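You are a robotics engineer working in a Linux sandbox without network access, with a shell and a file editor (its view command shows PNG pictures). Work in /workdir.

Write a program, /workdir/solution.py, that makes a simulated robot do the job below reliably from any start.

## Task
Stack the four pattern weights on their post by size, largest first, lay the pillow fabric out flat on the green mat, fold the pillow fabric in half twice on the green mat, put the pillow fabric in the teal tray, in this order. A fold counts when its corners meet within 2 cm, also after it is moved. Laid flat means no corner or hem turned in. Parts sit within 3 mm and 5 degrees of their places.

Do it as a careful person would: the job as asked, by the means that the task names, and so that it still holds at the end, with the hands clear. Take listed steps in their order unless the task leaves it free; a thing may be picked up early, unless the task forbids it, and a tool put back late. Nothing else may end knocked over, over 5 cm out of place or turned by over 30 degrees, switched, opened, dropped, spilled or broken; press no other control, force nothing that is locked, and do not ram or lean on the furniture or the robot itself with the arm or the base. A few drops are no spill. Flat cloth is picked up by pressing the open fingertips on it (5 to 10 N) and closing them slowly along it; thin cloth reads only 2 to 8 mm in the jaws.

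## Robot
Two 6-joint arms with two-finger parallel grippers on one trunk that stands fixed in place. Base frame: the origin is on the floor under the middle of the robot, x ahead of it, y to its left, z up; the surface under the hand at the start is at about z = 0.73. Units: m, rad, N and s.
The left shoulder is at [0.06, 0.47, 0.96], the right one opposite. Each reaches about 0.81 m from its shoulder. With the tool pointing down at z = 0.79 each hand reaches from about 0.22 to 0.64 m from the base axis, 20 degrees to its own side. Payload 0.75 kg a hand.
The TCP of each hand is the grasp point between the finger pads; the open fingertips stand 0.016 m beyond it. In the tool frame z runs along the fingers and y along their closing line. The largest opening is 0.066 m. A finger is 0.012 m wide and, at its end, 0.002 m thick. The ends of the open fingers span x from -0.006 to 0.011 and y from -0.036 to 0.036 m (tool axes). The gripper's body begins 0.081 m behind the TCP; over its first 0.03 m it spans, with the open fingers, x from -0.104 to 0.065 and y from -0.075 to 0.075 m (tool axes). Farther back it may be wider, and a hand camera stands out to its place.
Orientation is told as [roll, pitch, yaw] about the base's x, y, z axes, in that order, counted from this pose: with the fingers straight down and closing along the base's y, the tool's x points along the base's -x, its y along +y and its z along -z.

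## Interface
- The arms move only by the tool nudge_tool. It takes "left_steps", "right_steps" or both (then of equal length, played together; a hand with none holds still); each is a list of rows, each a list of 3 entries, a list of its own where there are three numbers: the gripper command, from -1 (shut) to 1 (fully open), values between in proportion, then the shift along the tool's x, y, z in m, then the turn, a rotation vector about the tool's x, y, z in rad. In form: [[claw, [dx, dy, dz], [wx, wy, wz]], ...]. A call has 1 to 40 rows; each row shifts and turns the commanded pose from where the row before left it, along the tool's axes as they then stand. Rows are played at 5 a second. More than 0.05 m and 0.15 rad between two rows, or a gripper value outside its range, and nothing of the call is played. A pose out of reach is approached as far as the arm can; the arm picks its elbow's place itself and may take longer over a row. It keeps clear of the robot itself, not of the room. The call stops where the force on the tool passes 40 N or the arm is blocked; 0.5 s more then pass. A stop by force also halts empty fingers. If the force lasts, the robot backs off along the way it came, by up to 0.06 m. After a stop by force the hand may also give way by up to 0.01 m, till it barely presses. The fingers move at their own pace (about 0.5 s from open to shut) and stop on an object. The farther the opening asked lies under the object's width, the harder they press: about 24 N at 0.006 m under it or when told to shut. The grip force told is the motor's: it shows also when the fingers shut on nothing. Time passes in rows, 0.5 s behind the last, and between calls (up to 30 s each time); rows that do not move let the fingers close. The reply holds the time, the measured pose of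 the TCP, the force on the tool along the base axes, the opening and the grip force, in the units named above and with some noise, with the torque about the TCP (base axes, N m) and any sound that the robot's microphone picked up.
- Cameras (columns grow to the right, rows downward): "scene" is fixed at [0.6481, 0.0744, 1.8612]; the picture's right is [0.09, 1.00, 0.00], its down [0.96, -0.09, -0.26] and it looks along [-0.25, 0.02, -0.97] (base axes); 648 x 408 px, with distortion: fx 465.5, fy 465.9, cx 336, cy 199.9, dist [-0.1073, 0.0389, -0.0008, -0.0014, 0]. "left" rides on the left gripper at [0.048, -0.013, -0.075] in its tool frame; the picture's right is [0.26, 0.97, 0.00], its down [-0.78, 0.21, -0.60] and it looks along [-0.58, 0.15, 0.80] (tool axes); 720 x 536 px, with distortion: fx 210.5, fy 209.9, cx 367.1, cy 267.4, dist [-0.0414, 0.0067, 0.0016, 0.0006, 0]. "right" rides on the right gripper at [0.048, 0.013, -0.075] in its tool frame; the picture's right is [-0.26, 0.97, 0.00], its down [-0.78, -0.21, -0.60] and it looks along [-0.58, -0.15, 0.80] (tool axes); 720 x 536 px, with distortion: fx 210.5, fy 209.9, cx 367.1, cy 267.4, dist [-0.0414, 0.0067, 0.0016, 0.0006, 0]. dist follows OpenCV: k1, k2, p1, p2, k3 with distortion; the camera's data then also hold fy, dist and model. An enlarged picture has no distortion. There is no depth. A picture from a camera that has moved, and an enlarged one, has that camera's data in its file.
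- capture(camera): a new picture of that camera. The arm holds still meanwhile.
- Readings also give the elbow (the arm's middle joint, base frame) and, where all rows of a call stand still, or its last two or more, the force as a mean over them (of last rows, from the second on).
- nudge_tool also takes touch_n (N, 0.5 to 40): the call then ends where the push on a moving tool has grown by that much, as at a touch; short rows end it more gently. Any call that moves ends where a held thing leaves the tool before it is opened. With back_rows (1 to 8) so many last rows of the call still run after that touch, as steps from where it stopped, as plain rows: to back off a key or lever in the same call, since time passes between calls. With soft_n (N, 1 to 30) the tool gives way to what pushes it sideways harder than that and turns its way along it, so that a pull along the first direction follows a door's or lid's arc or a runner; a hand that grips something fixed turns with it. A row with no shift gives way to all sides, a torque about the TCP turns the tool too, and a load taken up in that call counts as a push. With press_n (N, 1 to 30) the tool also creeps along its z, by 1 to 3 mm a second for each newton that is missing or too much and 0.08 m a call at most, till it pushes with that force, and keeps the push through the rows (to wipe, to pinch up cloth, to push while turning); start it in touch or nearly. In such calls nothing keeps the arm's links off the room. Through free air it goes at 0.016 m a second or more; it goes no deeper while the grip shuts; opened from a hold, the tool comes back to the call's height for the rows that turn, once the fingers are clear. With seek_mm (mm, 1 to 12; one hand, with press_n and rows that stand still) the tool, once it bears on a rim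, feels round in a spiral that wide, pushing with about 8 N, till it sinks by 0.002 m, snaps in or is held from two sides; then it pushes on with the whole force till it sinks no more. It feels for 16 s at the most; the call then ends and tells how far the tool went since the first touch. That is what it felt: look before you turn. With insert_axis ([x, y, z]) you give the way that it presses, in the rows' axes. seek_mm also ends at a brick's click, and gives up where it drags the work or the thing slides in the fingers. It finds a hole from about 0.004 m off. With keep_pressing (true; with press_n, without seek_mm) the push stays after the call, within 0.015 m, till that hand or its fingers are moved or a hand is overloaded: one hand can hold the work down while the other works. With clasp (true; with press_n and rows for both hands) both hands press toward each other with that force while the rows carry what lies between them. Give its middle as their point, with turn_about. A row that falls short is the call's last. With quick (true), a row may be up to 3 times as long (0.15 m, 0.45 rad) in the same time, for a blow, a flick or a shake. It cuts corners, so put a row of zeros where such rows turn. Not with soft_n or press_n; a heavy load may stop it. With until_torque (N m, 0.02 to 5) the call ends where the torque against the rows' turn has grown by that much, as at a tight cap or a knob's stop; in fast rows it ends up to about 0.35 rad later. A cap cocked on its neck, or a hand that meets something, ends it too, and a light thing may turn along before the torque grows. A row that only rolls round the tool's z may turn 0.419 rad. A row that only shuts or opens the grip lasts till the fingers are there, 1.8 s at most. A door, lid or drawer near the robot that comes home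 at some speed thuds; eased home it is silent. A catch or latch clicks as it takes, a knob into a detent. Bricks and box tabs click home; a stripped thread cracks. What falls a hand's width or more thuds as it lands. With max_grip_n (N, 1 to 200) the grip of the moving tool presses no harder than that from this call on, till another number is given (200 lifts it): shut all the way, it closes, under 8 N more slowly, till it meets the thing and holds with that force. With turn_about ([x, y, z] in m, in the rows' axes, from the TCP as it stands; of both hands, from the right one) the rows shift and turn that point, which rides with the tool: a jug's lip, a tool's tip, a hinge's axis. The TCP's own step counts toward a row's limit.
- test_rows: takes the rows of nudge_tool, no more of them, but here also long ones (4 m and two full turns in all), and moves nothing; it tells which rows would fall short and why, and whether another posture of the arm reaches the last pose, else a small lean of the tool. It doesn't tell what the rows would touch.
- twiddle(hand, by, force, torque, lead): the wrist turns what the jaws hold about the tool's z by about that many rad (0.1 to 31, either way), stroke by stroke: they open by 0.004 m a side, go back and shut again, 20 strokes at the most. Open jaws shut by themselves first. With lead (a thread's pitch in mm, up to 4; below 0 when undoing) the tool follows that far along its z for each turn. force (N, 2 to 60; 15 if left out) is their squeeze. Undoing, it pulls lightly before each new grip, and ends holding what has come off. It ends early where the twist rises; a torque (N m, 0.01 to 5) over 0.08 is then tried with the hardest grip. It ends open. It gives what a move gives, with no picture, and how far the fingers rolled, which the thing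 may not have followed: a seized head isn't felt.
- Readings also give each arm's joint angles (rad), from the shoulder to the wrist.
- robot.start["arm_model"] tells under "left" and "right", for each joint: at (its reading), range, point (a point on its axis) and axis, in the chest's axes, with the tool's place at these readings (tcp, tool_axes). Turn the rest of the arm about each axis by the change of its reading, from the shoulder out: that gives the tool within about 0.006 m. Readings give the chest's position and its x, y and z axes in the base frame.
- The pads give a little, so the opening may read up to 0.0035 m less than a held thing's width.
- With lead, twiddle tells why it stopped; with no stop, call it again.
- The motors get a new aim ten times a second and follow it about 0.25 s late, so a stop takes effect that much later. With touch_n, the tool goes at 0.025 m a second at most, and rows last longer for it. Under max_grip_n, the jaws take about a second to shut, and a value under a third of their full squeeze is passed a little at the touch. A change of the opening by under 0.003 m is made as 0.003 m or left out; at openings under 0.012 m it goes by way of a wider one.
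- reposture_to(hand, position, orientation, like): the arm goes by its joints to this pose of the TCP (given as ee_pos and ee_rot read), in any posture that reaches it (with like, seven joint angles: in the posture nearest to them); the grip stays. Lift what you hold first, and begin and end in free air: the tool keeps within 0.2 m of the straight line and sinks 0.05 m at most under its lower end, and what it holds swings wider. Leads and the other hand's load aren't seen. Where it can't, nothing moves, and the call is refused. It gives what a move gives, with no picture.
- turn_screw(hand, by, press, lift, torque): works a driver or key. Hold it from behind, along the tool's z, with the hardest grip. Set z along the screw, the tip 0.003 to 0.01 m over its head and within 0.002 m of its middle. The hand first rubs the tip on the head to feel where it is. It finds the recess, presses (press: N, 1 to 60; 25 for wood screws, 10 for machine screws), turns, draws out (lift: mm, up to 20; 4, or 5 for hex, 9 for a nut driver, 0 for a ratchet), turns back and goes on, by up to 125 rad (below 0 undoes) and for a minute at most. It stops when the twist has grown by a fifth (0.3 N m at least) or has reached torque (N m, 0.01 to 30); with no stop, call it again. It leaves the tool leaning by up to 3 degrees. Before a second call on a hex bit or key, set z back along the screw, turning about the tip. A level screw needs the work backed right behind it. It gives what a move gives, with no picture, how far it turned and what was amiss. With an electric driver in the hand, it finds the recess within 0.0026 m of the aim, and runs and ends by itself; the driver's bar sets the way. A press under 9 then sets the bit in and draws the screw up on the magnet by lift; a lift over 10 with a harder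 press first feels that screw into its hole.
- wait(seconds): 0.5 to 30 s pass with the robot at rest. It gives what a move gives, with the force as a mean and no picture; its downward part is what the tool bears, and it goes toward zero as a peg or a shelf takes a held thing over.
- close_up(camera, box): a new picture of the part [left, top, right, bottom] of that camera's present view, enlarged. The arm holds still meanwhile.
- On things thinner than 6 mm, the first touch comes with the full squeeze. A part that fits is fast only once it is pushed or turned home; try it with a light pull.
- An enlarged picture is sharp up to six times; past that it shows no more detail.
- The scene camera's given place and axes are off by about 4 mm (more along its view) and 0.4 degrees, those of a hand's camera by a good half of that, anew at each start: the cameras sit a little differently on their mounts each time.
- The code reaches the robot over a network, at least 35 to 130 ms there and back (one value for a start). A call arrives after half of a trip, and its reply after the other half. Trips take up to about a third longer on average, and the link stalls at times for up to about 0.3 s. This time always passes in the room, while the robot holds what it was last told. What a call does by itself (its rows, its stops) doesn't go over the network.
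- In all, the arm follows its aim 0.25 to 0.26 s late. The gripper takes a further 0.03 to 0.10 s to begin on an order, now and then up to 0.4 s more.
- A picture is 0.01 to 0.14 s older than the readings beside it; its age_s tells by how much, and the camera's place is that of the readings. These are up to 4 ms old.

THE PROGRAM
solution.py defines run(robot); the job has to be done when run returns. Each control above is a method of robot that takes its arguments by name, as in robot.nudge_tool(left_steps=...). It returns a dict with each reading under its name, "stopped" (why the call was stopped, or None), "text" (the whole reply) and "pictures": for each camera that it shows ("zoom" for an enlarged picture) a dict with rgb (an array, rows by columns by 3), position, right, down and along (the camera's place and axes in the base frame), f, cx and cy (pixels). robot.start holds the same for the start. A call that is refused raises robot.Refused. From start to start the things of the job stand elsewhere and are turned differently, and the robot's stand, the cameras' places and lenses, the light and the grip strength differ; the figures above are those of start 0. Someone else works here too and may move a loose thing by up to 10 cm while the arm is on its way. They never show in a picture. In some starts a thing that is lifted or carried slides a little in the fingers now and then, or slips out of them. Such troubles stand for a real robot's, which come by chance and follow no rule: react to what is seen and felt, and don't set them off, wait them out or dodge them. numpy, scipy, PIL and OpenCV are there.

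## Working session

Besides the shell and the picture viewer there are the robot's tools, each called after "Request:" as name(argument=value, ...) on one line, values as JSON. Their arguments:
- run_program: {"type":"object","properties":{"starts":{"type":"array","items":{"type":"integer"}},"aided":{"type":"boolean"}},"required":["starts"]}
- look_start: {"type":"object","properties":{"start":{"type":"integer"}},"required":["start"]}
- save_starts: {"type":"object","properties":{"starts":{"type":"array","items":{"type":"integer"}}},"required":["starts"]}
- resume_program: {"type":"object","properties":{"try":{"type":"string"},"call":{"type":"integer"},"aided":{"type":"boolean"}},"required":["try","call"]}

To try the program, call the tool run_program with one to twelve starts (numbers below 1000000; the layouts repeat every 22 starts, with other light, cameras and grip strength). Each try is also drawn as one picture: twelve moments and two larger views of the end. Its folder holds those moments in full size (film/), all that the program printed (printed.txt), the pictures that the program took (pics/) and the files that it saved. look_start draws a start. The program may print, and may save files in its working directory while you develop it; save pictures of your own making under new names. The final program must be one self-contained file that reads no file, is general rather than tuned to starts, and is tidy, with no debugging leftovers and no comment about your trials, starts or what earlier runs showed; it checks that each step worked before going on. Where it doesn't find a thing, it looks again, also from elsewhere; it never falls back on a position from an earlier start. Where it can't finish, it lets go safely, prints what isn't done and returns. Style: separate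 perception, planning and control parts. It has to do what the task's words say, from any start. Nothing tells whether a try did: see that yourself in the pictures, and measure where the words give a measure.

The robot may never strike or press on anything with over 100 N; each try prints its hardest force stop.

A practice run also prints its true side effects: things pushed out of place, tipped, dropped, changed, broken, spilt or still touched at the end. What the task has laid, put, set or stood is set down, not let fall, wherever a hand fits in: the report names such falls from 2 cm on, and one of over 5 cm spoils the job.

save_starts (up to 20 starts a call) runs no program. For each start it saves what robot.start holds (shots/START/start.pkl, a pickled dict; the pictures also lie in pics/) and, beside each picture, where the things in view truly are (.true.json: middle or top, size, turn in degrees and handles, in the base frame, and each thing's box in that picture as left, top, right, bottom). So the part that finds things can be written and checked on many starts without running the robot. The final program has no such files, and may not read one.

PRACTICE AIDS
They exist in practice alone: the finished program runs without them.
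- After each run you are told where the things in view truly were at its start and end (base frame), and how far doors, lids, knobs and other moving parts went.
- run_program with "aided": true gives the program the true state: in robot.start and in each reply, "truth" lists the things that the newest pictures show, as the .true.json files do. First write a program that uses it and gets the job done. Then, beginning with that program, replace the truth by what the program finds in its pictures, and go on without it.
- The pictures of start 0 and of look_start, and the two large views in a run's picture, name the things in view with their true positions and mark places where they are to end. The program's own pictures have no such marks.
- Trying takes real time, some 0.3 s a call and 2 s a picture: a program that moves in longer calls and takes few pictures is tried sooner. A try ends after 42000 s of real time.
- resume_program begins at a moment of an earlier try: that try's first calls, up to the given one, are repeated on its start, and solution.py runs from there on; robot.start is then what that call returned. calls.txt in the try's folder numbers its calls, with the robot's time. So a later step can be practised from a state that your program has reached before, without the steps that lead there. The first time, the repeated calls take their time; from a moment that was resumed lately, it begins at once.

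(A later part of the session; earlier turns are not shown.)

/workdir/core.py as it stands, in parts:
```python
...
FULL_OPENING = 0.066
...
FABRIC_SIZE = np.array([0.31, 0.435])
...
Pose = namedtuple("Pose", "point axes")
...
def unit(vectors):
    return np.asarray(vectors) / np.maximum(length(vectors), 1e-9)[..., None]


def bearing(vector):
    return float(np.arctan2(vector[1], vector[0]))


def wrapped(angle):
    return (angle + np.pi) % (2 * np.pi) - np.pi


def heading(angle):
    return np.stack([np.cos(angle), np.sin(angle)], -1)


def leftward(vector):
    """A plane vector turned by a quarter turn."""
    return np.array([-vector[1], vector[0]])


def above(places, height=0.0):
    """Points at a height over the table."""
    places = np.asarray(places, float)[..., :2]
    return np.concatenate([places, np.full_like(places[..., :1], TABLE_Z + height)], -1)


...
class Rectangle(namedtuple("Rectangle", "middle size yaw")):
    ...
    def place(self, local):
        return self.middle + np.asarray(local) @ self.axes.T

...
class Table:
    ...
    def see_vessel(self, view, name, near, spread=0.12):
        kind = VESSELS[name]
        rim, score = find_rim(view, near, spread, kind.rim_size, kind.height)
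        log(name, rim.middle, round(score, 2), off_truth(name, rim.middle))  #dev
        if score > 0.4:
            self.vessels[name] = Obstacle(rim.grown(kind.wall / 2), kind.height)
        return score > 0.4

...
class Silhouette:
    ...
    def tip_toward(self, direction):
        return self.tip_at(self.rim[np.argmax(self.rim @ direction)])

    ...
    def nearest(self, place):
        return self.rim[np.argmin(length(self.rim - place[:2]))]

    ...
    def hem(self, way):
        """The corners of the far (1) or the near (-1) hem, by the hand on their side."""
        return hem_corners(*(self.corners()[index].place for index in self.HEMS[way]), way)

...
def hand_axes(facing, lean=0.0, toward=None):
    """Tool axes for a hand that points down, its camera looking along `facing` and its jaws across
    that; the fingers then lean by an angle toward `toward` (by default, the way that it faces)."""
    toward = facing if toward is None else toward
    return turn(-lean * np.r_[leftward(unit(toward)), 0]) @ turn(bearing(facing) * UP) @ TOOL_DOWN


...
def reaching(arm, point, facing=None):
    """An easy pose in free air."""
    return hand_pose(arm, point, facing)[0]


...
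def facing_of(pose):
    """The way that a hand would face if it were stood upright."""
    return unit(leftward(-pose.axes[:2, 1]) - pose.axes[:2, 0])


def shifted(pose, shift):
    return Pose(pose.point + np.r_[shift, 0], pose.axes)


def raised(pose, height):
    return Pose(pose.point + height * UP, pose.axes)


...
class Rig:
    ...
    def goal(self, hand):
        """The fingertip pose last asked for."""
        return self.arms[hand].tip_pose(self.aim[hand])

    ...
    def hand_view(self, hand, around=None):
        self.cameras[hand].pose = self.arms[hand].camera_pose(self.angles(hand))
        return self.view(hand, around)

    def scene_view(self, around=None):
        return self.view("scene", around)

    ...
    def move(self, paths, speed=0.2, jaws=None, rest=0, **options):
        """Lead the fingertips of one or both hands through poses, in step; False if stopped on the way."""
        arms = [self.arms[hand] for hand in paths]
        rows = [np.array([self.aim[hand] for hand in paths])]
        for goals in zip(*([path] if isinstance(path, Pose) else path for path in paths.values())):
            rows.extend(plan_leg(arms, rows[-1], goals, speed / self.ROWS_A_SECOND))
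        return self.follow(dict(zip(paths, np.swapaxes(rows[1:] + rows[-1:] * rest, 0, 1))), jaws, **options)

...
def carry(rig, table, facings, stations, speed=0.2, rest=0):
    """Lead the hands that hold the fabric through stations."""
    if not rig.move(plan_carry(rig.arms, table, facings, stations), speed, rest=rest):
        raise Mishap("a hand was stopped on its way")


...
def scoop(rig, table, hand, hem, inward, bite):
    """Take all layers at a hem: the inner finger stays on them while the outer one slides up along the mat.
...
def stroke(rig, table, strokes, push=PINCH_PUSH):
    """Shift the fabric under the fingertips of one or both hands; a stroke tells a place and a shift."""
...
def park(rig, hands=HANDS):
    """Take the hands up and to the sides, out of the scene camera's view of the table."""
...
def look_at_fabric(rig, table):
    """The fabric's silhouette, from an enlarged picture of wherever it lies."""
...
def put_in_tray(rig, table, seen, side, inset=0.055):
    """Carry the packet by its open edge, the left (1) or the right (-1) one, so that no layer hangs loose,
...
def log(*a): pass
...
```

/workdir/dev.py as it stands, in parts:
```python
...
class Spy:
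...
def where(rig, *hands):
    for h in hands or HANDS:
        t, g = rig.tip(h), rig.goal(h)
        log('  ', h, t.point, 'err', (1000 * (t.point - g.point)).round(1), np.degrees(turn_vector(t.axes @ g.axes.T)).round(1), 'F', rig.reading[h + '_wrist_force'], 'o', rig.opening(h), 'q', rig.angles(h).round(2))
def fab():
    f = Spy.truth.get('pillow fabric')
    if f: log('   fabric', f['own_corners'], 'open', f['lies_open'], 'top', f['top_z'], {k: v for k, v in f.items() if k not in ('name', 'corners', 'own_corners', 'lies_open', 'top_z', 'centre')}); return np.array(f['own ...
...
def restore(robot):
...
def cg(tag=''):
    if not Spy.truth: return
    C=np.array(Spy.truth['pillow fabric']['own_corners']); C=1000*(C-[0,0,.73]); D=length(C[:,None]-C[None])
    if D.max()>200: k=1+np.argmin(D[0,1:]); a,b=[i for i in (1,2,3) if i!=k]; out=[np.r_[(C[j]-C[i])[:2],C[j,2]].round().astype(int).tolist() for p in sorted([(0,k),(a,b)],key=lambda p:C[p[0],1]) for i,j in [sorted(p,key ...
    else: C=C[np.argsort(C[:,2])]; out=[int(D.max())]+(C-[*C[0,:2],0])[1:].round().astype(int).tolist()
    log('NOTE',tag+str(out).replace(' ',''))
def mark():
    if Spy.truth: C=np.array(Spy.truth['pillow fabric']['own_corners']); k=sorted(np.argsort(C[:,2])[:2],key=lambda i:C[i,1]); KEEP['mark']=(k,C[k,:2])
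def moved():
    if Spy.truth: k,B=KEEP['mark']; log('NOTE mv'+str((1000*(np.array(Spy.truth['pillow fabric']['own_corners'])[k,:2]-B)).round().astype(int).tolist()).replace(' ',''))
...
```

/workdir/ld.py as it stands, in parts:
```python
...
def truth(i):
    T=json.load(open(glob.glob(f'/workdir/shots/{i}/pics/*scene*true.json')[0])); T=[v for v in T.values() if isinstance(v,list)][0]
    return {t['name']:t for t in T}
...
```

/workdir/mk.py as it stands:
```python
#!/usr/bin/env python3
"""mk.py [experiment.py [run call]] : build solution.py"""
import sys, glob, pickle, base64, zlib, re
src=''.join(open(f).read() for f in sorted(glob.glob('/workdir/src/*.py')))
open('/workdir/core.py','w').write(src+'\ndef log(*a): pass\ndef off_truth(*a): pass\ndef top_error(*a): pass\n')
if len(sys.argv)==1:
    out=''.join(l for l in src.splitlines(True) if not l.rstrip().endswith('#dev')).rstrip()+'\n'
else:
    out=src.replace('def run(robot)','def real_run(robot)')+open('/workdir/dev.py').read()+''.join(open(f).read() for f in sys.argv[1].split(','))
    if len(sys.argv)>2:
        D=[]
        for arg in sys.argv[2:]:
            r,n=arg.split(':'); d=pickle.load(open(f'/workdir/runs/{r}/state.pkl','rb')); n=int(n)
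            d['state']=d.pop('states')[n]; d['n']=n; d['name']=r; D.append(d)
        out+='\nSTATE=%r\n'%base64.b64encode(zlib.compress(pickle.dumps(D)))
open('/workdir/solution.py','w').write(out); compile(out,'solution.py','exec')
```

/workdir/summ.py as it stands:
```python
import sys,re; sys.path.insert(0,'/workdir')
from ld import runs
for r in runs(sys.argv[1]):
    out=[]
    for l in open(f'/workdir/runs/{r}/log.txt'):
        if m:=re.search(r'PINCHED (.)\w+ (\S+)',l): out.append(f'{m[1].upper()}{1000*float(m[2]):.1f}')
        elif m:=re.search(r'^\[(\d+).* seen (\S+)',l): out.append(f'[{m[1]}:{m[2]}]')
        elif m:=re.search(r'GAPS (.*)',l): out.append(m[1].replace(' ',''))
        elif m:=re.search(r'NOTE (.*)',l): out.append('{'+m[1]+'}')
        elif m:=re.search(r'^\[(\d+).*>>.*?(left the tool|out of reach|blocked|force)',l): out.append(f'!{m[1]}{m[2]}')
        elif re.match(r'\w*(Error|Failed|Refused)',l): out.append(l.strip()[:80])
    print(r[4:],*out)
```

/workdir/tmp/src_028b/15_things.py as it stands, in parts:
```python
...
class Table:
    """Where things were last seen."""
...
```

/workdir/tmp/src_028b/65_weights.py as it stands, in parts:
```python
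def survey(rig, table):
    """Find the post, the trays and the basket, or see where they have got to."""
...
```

View /workdir/tmp/a.png

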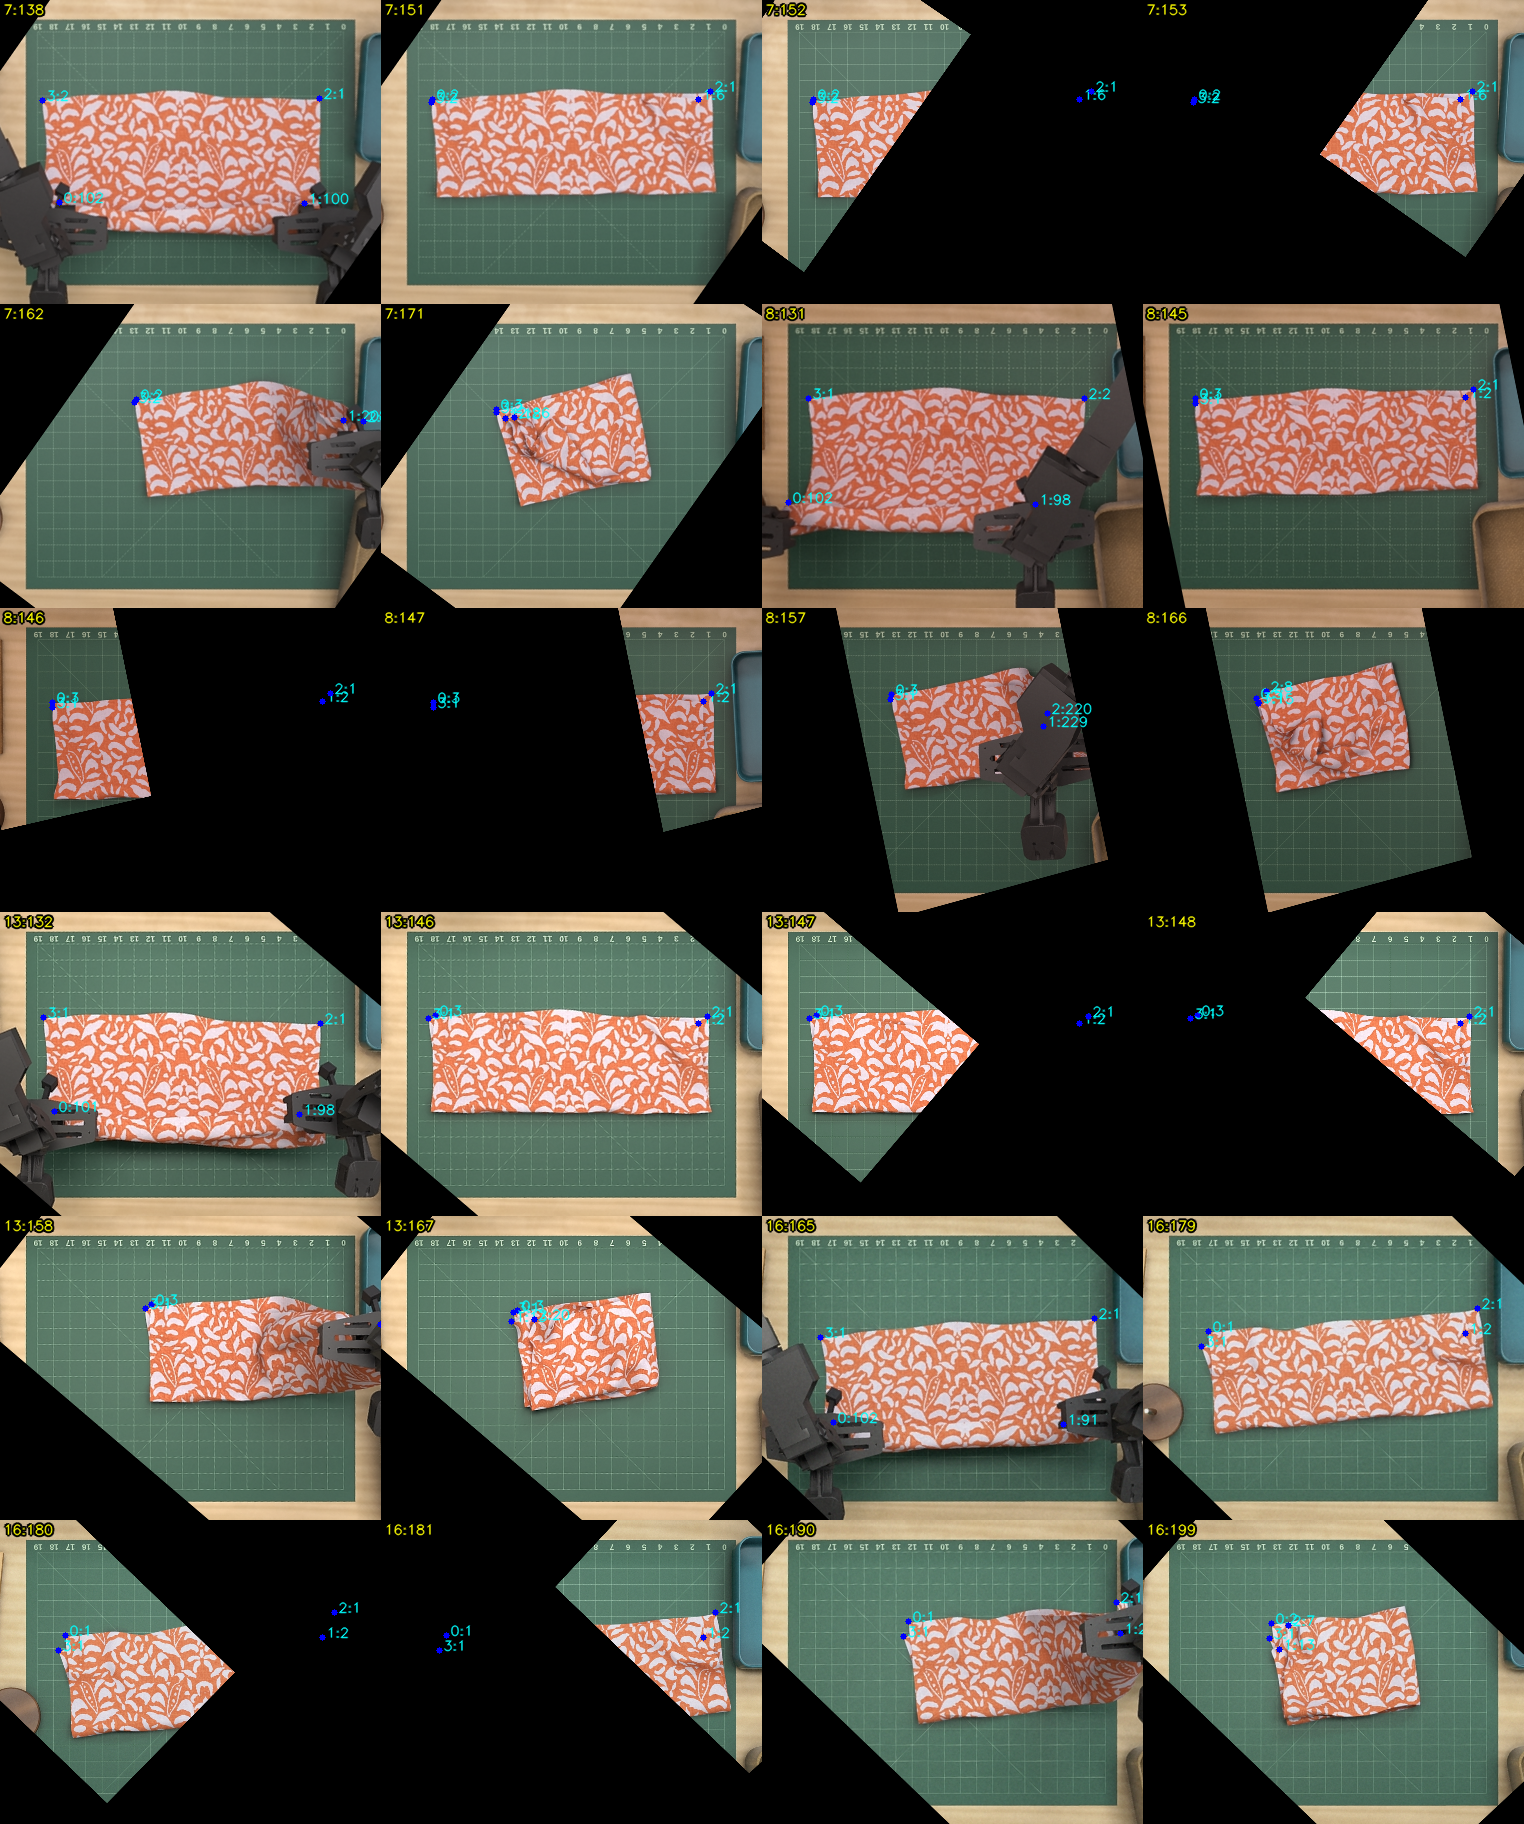

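```bash
cd /workdir && cat > e24.py <<'E'
def side_look(rig,tag):
    rig.hand_view('right'); rig.hand_view('left'); cg(tag)
def pour_across(rig, table, seen):
    hand, bite = "left", 0.036
    drop = FABRIC_SIZE[1] - bite
    corners = seen.hem(-1)
    across = unit(corners["left"].place - corners["right"].place); ahead = -leftward(across)
    grip = scoop(rig, table, hand, seen.nearest(corners[hand].place + 0.08 * ahead), -across, bite)
    facings, (inside, inset) = {hand: facing_of(grip)}, np.array([-across, ahead]) @ (grip.point[:2] - corners[hand].place)
    x=0.39
    rig.move({'right': Pose(above((0.3,-0.3),0.2),hand_axes(heading(1.2),0.3))})
    carry(rig, table, facings, [{hand: above((x, y), h)} for y, h in ((0.17, 0.2), (0.17, drop + 0.045), (0.17, drop + 0.015))], 0.15, rest=3)
    side_look(rig,'hang'); fab()
    carry(rig, table, facings, [{hand: above((x, 0.17 - y), drop + h)} for y, h in ((0.115, -0.065), (0.22, -0.15), (0.26, -0.2))], 0.15, rest=1)
    lower = look_at_fabric(rig, table); cg('laid'); mark()
    corner = lower.tip_toward(across - ahead).place
    way = unit(corner - lower.nearest(corner - 0.14 * across))
    swing = wrapped(bearing(way) - bearing(across))
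    log('NOTE', f'inside {inside:.3f} inset {inset:.3f} swing {swing:.2f}')
    facing = heading(bearing(facings[hand]) + swing)
    end = corner - inset * leftward(way) - inside * way
    axes = reaching(rig.arms[hand], above(end, 0.03), facing).axes
    rig.move({hand: [Pose(above(end - short * way, height), axes) for short, height in ((0.085, 0.11), (0.012, 0.03), (0.0, 0.008))]}, 0.12)
    where(rig, hand); side_look(rig,'down'); moved()
    rig.move({hand: shifted(rig.goal(hand), 0.032 * way)}, speed=0.04, jaws={hand: FULL_OPENING})
    side_look(rig,'open')
    rig.move({hand: raised(rig.goal(hand), 0.06)}); side_look(rig,'off')
def main(robot):
    rig,mat=restore(robot); table=Table(mat); survey(rig,table); seen=look_at_fabric(rig,table); cg('F1')
    c=seen.hem(-1)['left']; pin=seen.box.place((0.055,0)); way=unit(c.place-pin); mark()
    stroke(rig,table,{'left':(c.place-0.055*way,0.025*way),'right':(pin,np.zeros(2))}); park(rig); seen=look_at_fabric(rig,table); cg('iron'); moved()
    pour_across(rig,table,seen); park(rig); seen=look_at_fabric(rig,table); moved(); cg('F2')
    ahead,across=seen.box.axes.T
    stroke(rig,table,{'left':(seen.box.place((0,0.05)),0.07*across),'right':(seen.box.place((0,-0.095)),np.zeros(2))}); park(rig); seen=look_at_fabric(rig,table); cg('iron2'); moved()
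    put_in_tray(rig,table,seen,1); park(rig); look_at_fabric(rig,table); cg('END')
E
grep -n "^14[4-8]" runs/028_start8/calls.txt | cut -c1-100; ./mk.py e24.py 028_start8:145; cat tmp/hv.py; sed -n 1,45p src/65_weights.py; grep -n "class Table" -A48 src/15_things.py
```

```text
144:144 183.4 s capture
145:145 183.6 s close_up
146:146 183.8 s close_up
147:147 183.8 s close_up
148:148 186.7 s nudge_tool
import sys; sys.path.insert(0,'/workdir')
from ld import *
# hv.py NNN cols start:a-b,...  hand views (upright crop) and zoomed scene views, with true corners
ims=[];lab=[]; cols=int(sys.argv[2]); w=1920//cols; R=float(os.environ.get('R',0.13))
for a in sys.argv[3:]:
    s,ns=a.split(':'); r=glob.glob(f'/workdir/runs/{sys.argv[1]}_start{s}')+glob.glob(f'/workdir/runs/{sys.argv[1]}_start{s}_*'); r=os.path.basename(r[0]); K=state(r)['keep']; V=views(r)
    for n in ns.split(','):
        a,b=map(int,(n.split('-')*2)[:2])
        for v in V:
            if not a<=v.n<=b or (not v.hand and v.focal[0]<560): continue
            f=v.truth.get('pillow fabric'); C=np.array(f['own_corners'])+K['off'] if f else []
            if v.hand:
                im=v.rgb.copy(); Q=[np.ravel(v.pixels(c)) for c in C]
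                if np.any(v.distortion): im=im[40:340,170:570]; Q=[q-[170,40] for q in Q]
                Q=[(np.array(im.shape[1::-1])-1-q)*w/im.shape[1] for q in Q]; im=cv2.resize(im[::-1,::-1],(w,w*im.shape[0]//im.shape[1]),interpolation=cv2.INTER_CUBIC)
            else:
                mid=hit_level(v.pose.point,v.rays(np.array([v.rgb.shape[1::-1]])/2))[0]; span=min(R*2,abs(v.pose.point[2]-.73)*v.rgb.shape[0]/2/v.focal[0]*0.8)
                t=TopView(v,mid,span,2*span/w); im=t.rgb[w//8:-w//8-1,:w].copy(); Q=[((hit_level(v.pose.point,(c-v.pose.point)[None])[0]-t.origin)/t.step)[::-1]-[0,w//8] for c in C]
            for k,(q,c) in enumerate(zip(Q,C)):
                q=tuple(int(x) for x in np.clip(q,-999,9999)); cv2.circle(im,q,2,(0,0,255),-1); cv2.putText(im,f'{k}',(q[0]+3,q[1]-2),0,0.45,(0,255,255),1,cv2.LINE_AA)
            ims.append(im); lab.append(f'{s}:{v.n} {(v.hand or " ")[0]}')
sheet(ims,cols,labels=lab)
def survey(rig, table):
    """Find the post, the trays and the basket, or see where they have got to."""
    for _ in range(3):
        view = rig.scene_view()
        table.see_post(view)
        guesses = {name: (vessel.outline.middle, 0.12) for name, vessel in table.vessels.items()}
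        if len(guesses) < len(VESSELS):
            fabric = fabric_extent(view)
            guesses = {"teal tray": (teal_patch(view), 0.08), "basket": (fabric and fabric.middle, 0.08),
                       "weight tray": (table.post, 0.35)}
        for name, (near, spread) in guesses.items():
            if near is not None:
                table.see_vessel(view, name, near, spread)
        if table.post is not None and len(table.vessels) == len(VESSELS):
            return
    raise StepFailed("the post, the trays and the basket are not all to be seen")


def seek_weight(rig, table, diameter):
    """Find a weight with the scene camera: first in its tray, then in ever wider rings around it."""
    park(rig, ["right"])
    survey(rig, table)
    tray = table.vessels["weight tray"].outline
    for near in [tray.middle] + [tray.middle + radius * heading(angle) for radius in (0.2, 0.4)
                                 for angle in np.arange(-1.6, 1.7, 0.16 / radius)]:
        view = rig.scene_view(above(Rectangle(near, np.full(2, 0.3), 0.0).corners))
        if diameter in [size for size in WEIGHT_DIAMETERS if size <= diameter and table.see_weight(view, size, near, 0.14)]:
            return
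    raise StepFailed("a pattern weight is not to be seen")


def take_weight(rig, table, diameter):
    """Grip a weight after a close look at it; tells the pose of the grip, or None if there was none."""
    arm, opening = rig.arms["right"], min(diameter + 0.014, FULL_OPENING)
    for _ in range(3):
        expected, pose = table.weights[diameter], plan_weight_grasp(arm, table, diameter, opening)
        travel(rig, {"right": pose}, opening)
        rig.move({"right": raised(pose, 0.075)}, rest=1)
        view = rig.hand_view("right")
        if not table.see_weight(view, diameter, expected, 0.12):
            return None
        if length(table.weights[diameter] - expected) < 0.012:
            break
    pose = plan_weight_grasp(arm, table, diameter, opening)
    rig.steer("right", raised(pose, 0.02), 0.15)
75:class Table:
76-    """Where things were last seen."""
77-
78-    def __init__(self, mat):
79-        self.mat = mat
80-        self.post = None
81-        self.weights = {}
82-        self.vessels = {}
83-
84-    @property
85-    def obstacles(self):
86-        post = [Obstacle(Rectangle(self.post, np.full(2, width), 0.0), height)
87-                for width, height in ((0.95 * POST_BASE_DIAMETER, POST_BASE_HEIGHT), (0.05, POST_HEIGHT))]
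88-        return list(self.vessels.values()) + post
89-
90-    def vessel_at(self, place):
91-        return next((name for name, vessel in self.vessels.items() if vessel.outline.depth(place) > 0), None)
92-
93-    def floor_at(self, place):
94-        name = self.vessel_at(place)
95-        return VESSELS[name].floor if name else 0.0
96-
97-    def see_post(self, view):
98-        near, spread = (self.mat.middle, 0.55) if self.post is None else (self.post, 0.2)
99-        seen = find_post(view, near, spread, 0.002)
100-        self.post = self.post if seen is None else seen
101-
102-    def see_vessel(self, view, name, near, spread=0.12):
103-        kind = VESSELS[name]
104-        rim, score = find_rim(view, near, spread, kind.rim_size, kind.height)
105-        log(name, rim.middle, round(score, 2), off_truth(name, rim.middle))  #dev
106-        if score > 0.4:
107-            self.vessels[name] = Obstacle(rim.grown(kind.wall / 2), kind.height)
108-        return score > 0.4
109-
110-    def see_weight(self, view, diameter, near, spread, step=0.0007):
111-        """Look for a loose weight, in its tray or on the table."""
112-        middle, score = find_weight(view, diameter, near, spread, self.floor_at(near), step)
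113-        middle, score = find_weight(view, diameter, middle, 0.015, self.floor_at(middle), step)
114-        log('weight', diameter, middle, round(score, 2), off_truth(diameter, middle))  #dev
115-        if score > 0.66:
116-            self.weights[diameter] = middle
117-        return score > 0.66
118-
119-
```

Request:
resume_program(try="028_start8", call=145, aided=true)

```text
start 8: the program ran to its end; ended at 188 s after 3 calls; force stops 0; side effects: none; picture: runs/029_start8/film.png
truly, at the start (base frame, m): weight post middle [0.56, -0.364, 0.772], turned -36.0 degrees; large pattern weight middle [0.422, -0.431, 0.744], turned -90.0 degrees; medium pattern weight middle [0.329, -0.364, 0.744], turned -90.0 degrees; small pattern weight middle [0.329, -0.442, 0.744], turned -90.0 degrees; tiny pattern weight middle [0.407, -0.353, 0.744], turned -172.0 degrees; pillow fabric middle [0.647, 0.311, 0.753], its own corners [[0.718, 0.412, 0.745], [0.546, 0.39, 0.739], [0.56, 0.217, 0.739], [0.761, 0.244, 0.747]], 28% lying open; green mat top [0.475, -0.025, 0.73], turned 90.0 degrees; fabric tray top [0.398, 0.363, 0.734], turned -87.0 degrees; pattern weight tray middle [0.375, -0.401, 0.736], turned -90.0 degrees
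truly, at the end (base frame, m): weight post middle [0.56, -0.364, 0.772], turned -36.0 degrees; large pattern weight middle [0.422, -0.431, 0.744], turned -90.0 degrees; medium pattern weight middle [0.329, -0.364, 0.744], turned -90.0 degrees; small pattern weight middle [0.329, -0.442, 0.744], turned -90.0 degrees; tiny pattern weight middle [0.407, -0.353, 0.744], turned -172.0 degrees; pillow fabric middle [0.454, -0.019, 0.733], its own corners [[0.384, -0.24, 0.733], [0.382, 0.184, 0.732], [0.37, 0.197, 0.731], [0.392, -0.242, 0.731]], 52% lying open; green mat top [0.475, -0.025, 0.73], turned 90.0 degrees; fabric tray top [0.398, 0.363, 0.734], turned -87.0 degrees; teal tray middle [0.398, 0.363, 0.75], turned -87.0 degrees; pattern weight tray middle [0.375, -0.401, 0.736], turned -90.0 degrees
Traceback (most recent call last):
  File "solution.py", line 1863, in run
    try: main(spy)
         ~~~~^^^^^
  File "solution.py", line 1936, in main
    rig,mat=restore(robot); table=Table(mat); survey(rig,table); seen=look_at_fabric(rig,table); cg('F1')
                                              ~~~~~~^^^^^^^^^^^
  File "solution.py", line 1380, in survey
    raise StepFailed("the post, the trays and the basket are not all to be seen")
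<run_path>.StepFailed: the post, the trays and the basket are not all to be seen
```

```bash
cd /workdir && cat >> dev.py <<'E'
def resumed(robot):
    rig,mat=restore(robot); table=Table(mat); view=rig.scene_view()
    for name,t in (('teal tray','teal tray'),('basket','remnant basket'),('weight tray','pattern weight tray')):
        table.see_vessel(view,name,np.array(Spy.truth[t]['centre'][:2]) if t in Spy.truth else np.array([.65,.33]),0.1)
    survey(rig,table); return rig,table
E
sed -i 's/rig,mat=restore(robot); table=Table(mat); survey(rig,table);/rig,table=resumed(robot);/' e24.py && ./mk.py e24.py 028_start8:145
```

```text
(no output)
```

Request:
resume_program(try="028_start8", call=145, aided=true)

```text
start 8: the program ran to its end; ended at 266 s after 70 calls; force stops 0; side effects: fabric tray was pushed out of place; fabric tray was dropped, not set down; picture: runs/030_start8/film.png
truly, at the start (base frame, m): weight post middle [0.56, -0.364, 0.772], turned -36.0 degrees; large pattern weight middle [0.422, -0.431, 0.744], turned -90.0 degrees; medium pattern weight middle [0.329, -0.364, 0.744], turned -90.0 degrees; small pattern weight middle [0.329, -0.442, 0.744], turned -90.0 degrees; tiny pattern weight middle [0.407, -0.353, 0.744], turned -172.0 degrees; pillow fabric middle [0.647, 0.311, 0.753], its own corners [[0.718, 0.412, 0.745], [0.546, 0.39, 0.739], [0.56, 0.217, 0.739], [0.761, 0.244, 0.747]], 28% lying open; green mat top [0.475, -0.025, 0.73], turned 90.0 degrees; fabric tray top [0.398, 0.363, 0.734], turned -87.0 degrees; pattern weight tray middle [0.375, -0.401, 0.736], turned -90.0 degrees
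truly, at the end (base frame, m): weight post middle [0.56, -0.364, 0.772], turned -36.0 degrees; large pattern weight middle [0.422, -0.431, 0.744], turned -90.0 degrees; medium pattern weight middle [0.329, -0.364, 0.744], turned -90.0 degrees; small pattern weight middle [0.329, -0.442, 0.744], turned -90.0 degrees; tiny pattern weight middle [0.407, -0.353, 0.744], turned -172.0 degrees; pillow fabric middle [0.374, 0.361, 0.736], its own corners [[0.323, 0.489, 0.736], [0.33, 0.464, 0.738], [0.32, 0.465, 0.733], [0.37, 0.485, 0.747]], 27% lying open; green mat top [0.475, -0.025, 0.73], turned 90.0 degrees; fabric tray top [0.14, 0.639, 0.004], turned -161.0 degrees; pattern weight tray middle [0.375, -0.401, 0.736], turned -90.0 degrees
```

```bash
cd /workdir; python3 summ.py '030*'; R=0.15 python3 tmp/hv.py 030 6 8:150-260
```

```text
start8 [149:0.07] {F1[[-8,2,3],[12,-13,2]]} [162:0.068] {iron[[-8,3,3],[12,-11,2]]} {mv[[-5,14],[-9,4]]} L2.3 {hang[[51,11,1],[18,-8,421]]} [175:0.0422] {laid[[17,-8,197],[45,9,16]]} {inside 0.037 inset 0.082 swing 0.03} {down[48,[12,-22,3],[28,-13,6],[45,9,17]]} {mv[[-2,1],[-2,1]]} {open[58,[1,-27,2],[12,-19,4],[45,9,17]]} {off[58,[1,-26,2],[12,-18,4],[45,10,17]]} [187:0.0366] {mv[[-3,5],[-3,6]]} {F2[58,[1,-26,2],[12,-18,4],[45,10,17]]} [199:0.0361] {iron2[62,[-4,-25,3],[8,-18,7],[51,-4,25]]} {mv[[3,79],[9,66]]} L6.9 {hang[60,[60,-6,288],[0,-13,291],[11,-19,292]]} {down[60,[0,-10,45],[60,-3,45],[11,-10,48]]} [215:0.036] {END[55,[3,24,6],[10,-1,8],[50,20,17]]}
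```

View /workdir/tmp/a.png

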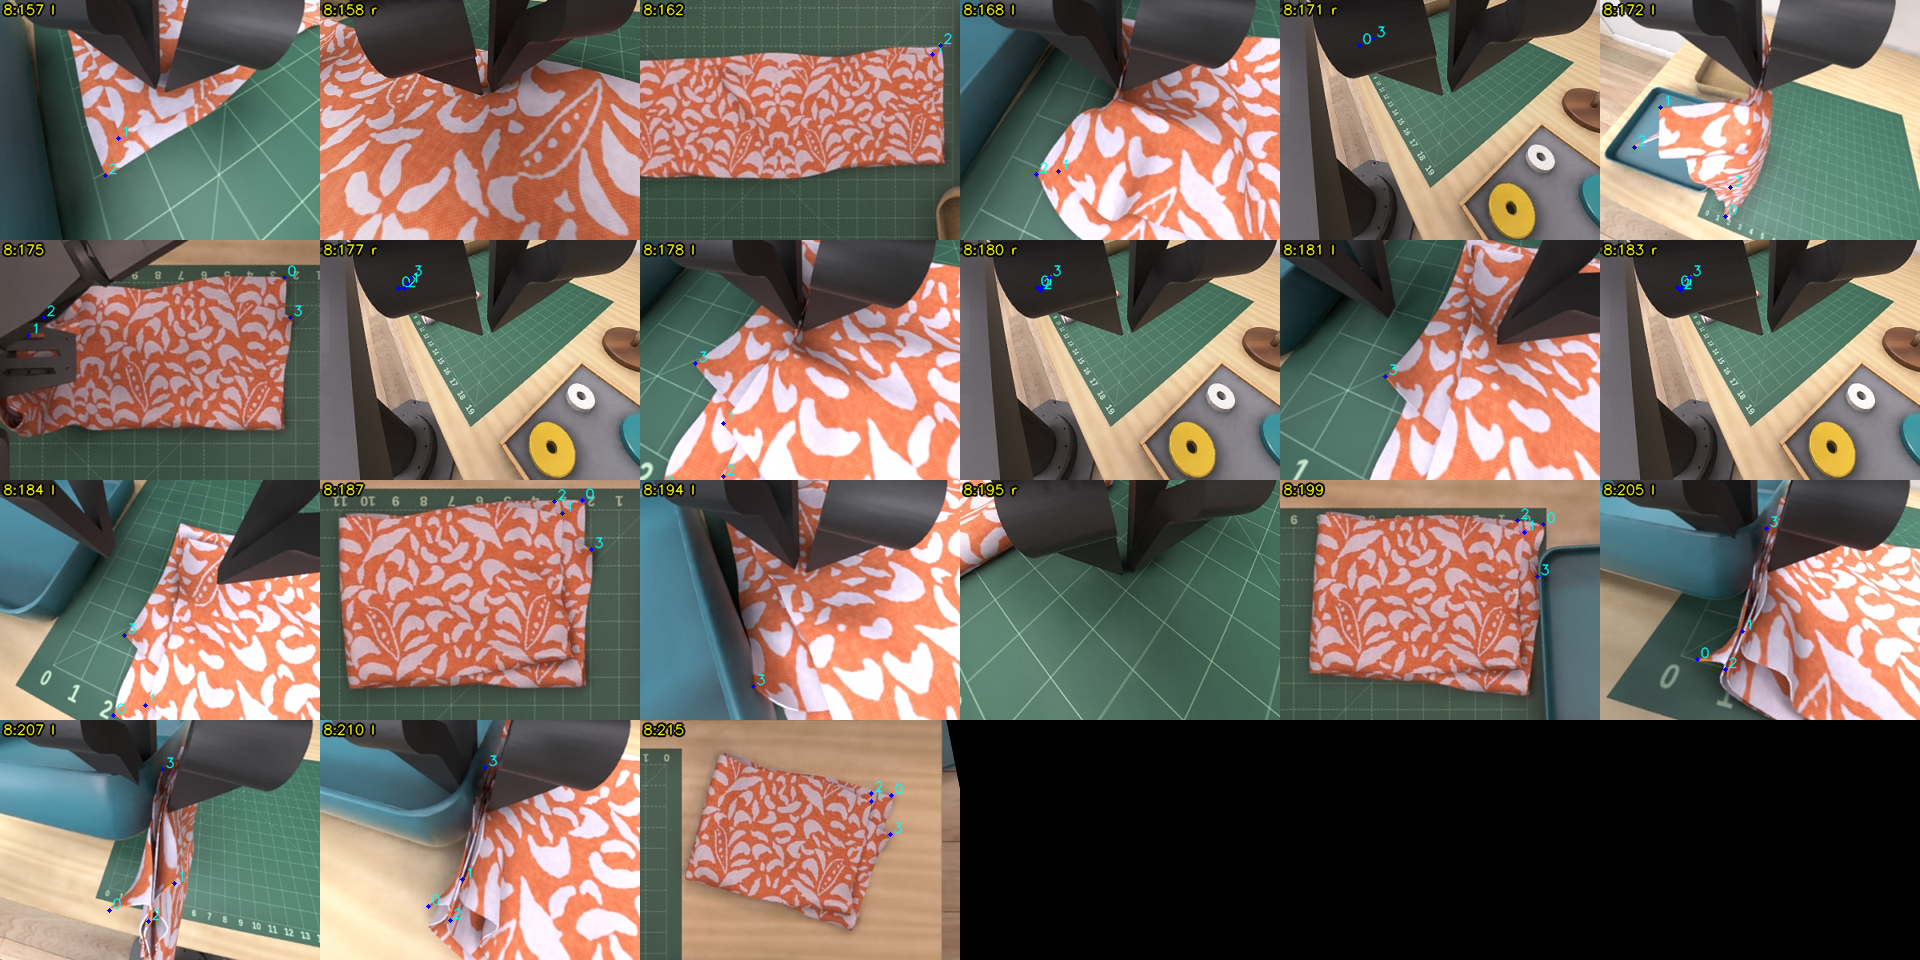

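```bash
cd /workdir && grep -E "^\[(15[0-9]|19[0-6]) " runs/030_start8/log.txt | grep err | cut -c1-150; grep -E "scoop cost|fabric \[\[" runs/030_start8/log.txt | cut -c1-170
```

```text
[152 193s 16r]    left [0.41   0.15   0.7321] err [ 2.   0.5 -0.3] [0.3 0.  0. ] F [-3.8, 3.7, 3.5] o 0.0053 q [ 0.76  0.75  1.51 -0.05  0.93  0.05]
[152 193s 16r]    right [ 0.5168 -0.0153  0.7343] err [ 0.4 -1.8 -1.9] [-0.2  0.1 -0.2] F [-6.1, -7.4, 5.0] o 0.0053 q [ 0.78  1.12  0.78  0.01  0.97 
[153 194s 20r]    left [0.4106 0.1491 0.7317] err [ 2.6 -0.4  1.2] [ 0.1 -0.1  0. ] F [-3.8, 4.9, 5.6] o 0.0053 q [ 0.76  0.75  1.51 -0.05  0.92  0.05
[153 194s 20r]    right [ 0.5176 -0.0147  0.7344] err [ 1.1 -1.2 -0.5] [-0.2 -0.  -0.3] F [-6.3, -7.3, 6.1] o 0.0053 q [0.78 1.12 0.78 0.   0.97 0.  ]
[154 195s 26r]    left [0.4113 0.1483 0.7318] err [ 3.3 -1.2  2.4] [ 0.1 -0.3  0.1] F [-4.2, 3.6, 6.7] o 0.0053 q [ 0.76  0.75  1.5  -0.05  0.92  0.05
[155 196s 36r]    left [0.3971 0.1677 0.7318] err [ 2.4 -2.9  2.4] [-0.3 -0.6 -0.2] F [4.8, -4.3, 1.7] o 0.0053 q [ 0.75  0.69  1.64 -0.05  0.85  0.03
[155 196s 36r]    right [ 0.5167 -0.0121  0.7345] err [ 0.3  1.4 -0.4] [-0.1 -0.2 -0.1] F [-5.3, -5.1, 5.3] o 0.0053 q [0.79 1.12 0.77 0.   0.97 0.  ]
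[156 197s 41r]    left [0.3971 0.1681 0.7317] err [ 1.5 -4.3  2.3] [-0.4 -0.6 -0.5] F [4.6, -5.8, 2.7] o 0.0053 q [ 0.75  0.69  1.64 -0.04  0.84  0.02
[156 197s 41r]    right [ 0.5166 -0.0124  0.7344] err [-0.7  3.6 -0.4] [ 0.4 -0.4  0.2] F [6.5, 8.0, 3.6] o 0.0053 q [ 0.78  1.11  0.79  0.01  0.95 -0
[190 235s 189r]    left [0.3849 0.1211 0.7333] err [21.4 21.8 -2.9] [0.5 0.2 8.5] F [-2.4, 16.4, 4.6] o 0.006 q [ 0.84  0.76  1.49 -0.04  0.95  0.25]
[190 235s 189r]    right [ 0.3894 -0.0581  0.7316] err [ 23.2 -24.4  -4.6] [-0.9  0.3 -7.6] F [-5.8, -19.5, 8.0] o 0.0053 q [0.9  0.9  1.21 0.01 1.07 
[191 236s 194r]    left [0.3852 0.1208 0.7331] err [21.8 21.5 -1.7] [0.5 0.2 8.5] F [-3.4, 16.2, 8.6] o 0.006 q [ 0.84  0.76  1.49 -0.04  0.95  0.25]
[192 238s 215r]    left [0.3619 0.1681 0.733 ] err [-0.2 -1.2 -1.8] [ 0.2 -0.  -0.2] F [3.0, -4.4, -0.1] o 0.006 q [ 0.8   0.63  1.75 -0.05  0.8   0.0
[192 238s 215r]    right [ 0.3663 -0.0357  0.7313] err [ 0.1 -2.  -4.9] [-0.3 -0.1 -0.2] F [-3.4, -5.6, 1.2] o 0.0053 q [0.96 0.9  1.2  0.01 1.06 0.02
[193 240s 225r]    left [0.3824 0.1902 0.7331] err [-1.6 -1.7 -1.6] [ 0.2  0.1 -0.2] F [0.1, -1.9, 2.1] o 0.006 q [ 0.73  0.63  1.75 -0.05  0.81 -0.01
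[193 240s 225r]    right [ 0.3799 -0.0497  0.7305] err [-9.8  6.2 -5.7] [-0.3  0.4  1.1] F [3.1, 7.7, -2.0] o 0.0048 q [ 0.92  0.9   1.22  0.01  1.06 
[149 0s 7r]    fabric [[0.384, -0.24, 0.733], [0.382, 0.184, 0.732], [0.37, 0.197, 0.731], [0.392, -0.242, 0.731]] open 0.52 top 0.748 {}
[162 201s 54r]    fabric [[0.379, -0.225, 0.733], [0.373, 0.19, 0.732], [0.361, 0.201, 0.731], [0.387, -0.228, 0.731]] open 0.51 top 0.747 {}
[166 209s 74r] scoop cost 1.0283052950554332
[172 216s 117r]    fabric [[0.284, 0.176, 0.731], [0.347, 0.207, 1.151], [0.329, 0.215, 1.135], [0.335, 0.187, 0.731]] open 0.07 top 1.158 {}
[175 220s 138r]    fabric [[0.279, 0.154, 0.731], [0.345, -0.052, 0.927], [0.328, -0.044, 0.912], [0.324, 0.163, 0.746]] open 0.31 top 0.939 {}
[187 229s 178r]    fabric [[0.276, 0.159, 0.731], [0.288, 0.141, 0.734], [0.277, 0.133, 0.732], [0.321, 0.169, 0.747]] open 0.27 top 0.754 {}
[199 243s 237r]    fabric [[0.282, 0.233, 0.732], [0.29, 0.215, 0.737], [0.278, 0.208, 0.733], [0.333, 0.229, 0.755]] open 0.27 top 0.755 {}
[203 250s 262r] scoop cost 16.76713415616508
[215 266s 355r]    fabric [[0.323, 0.489, 0.736], [0.33, 0.464, 0.738], [0.32, 0.465, 0.733], [0.37, 0.485, 0.747]] open 0.27 top 0.755 {}
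```

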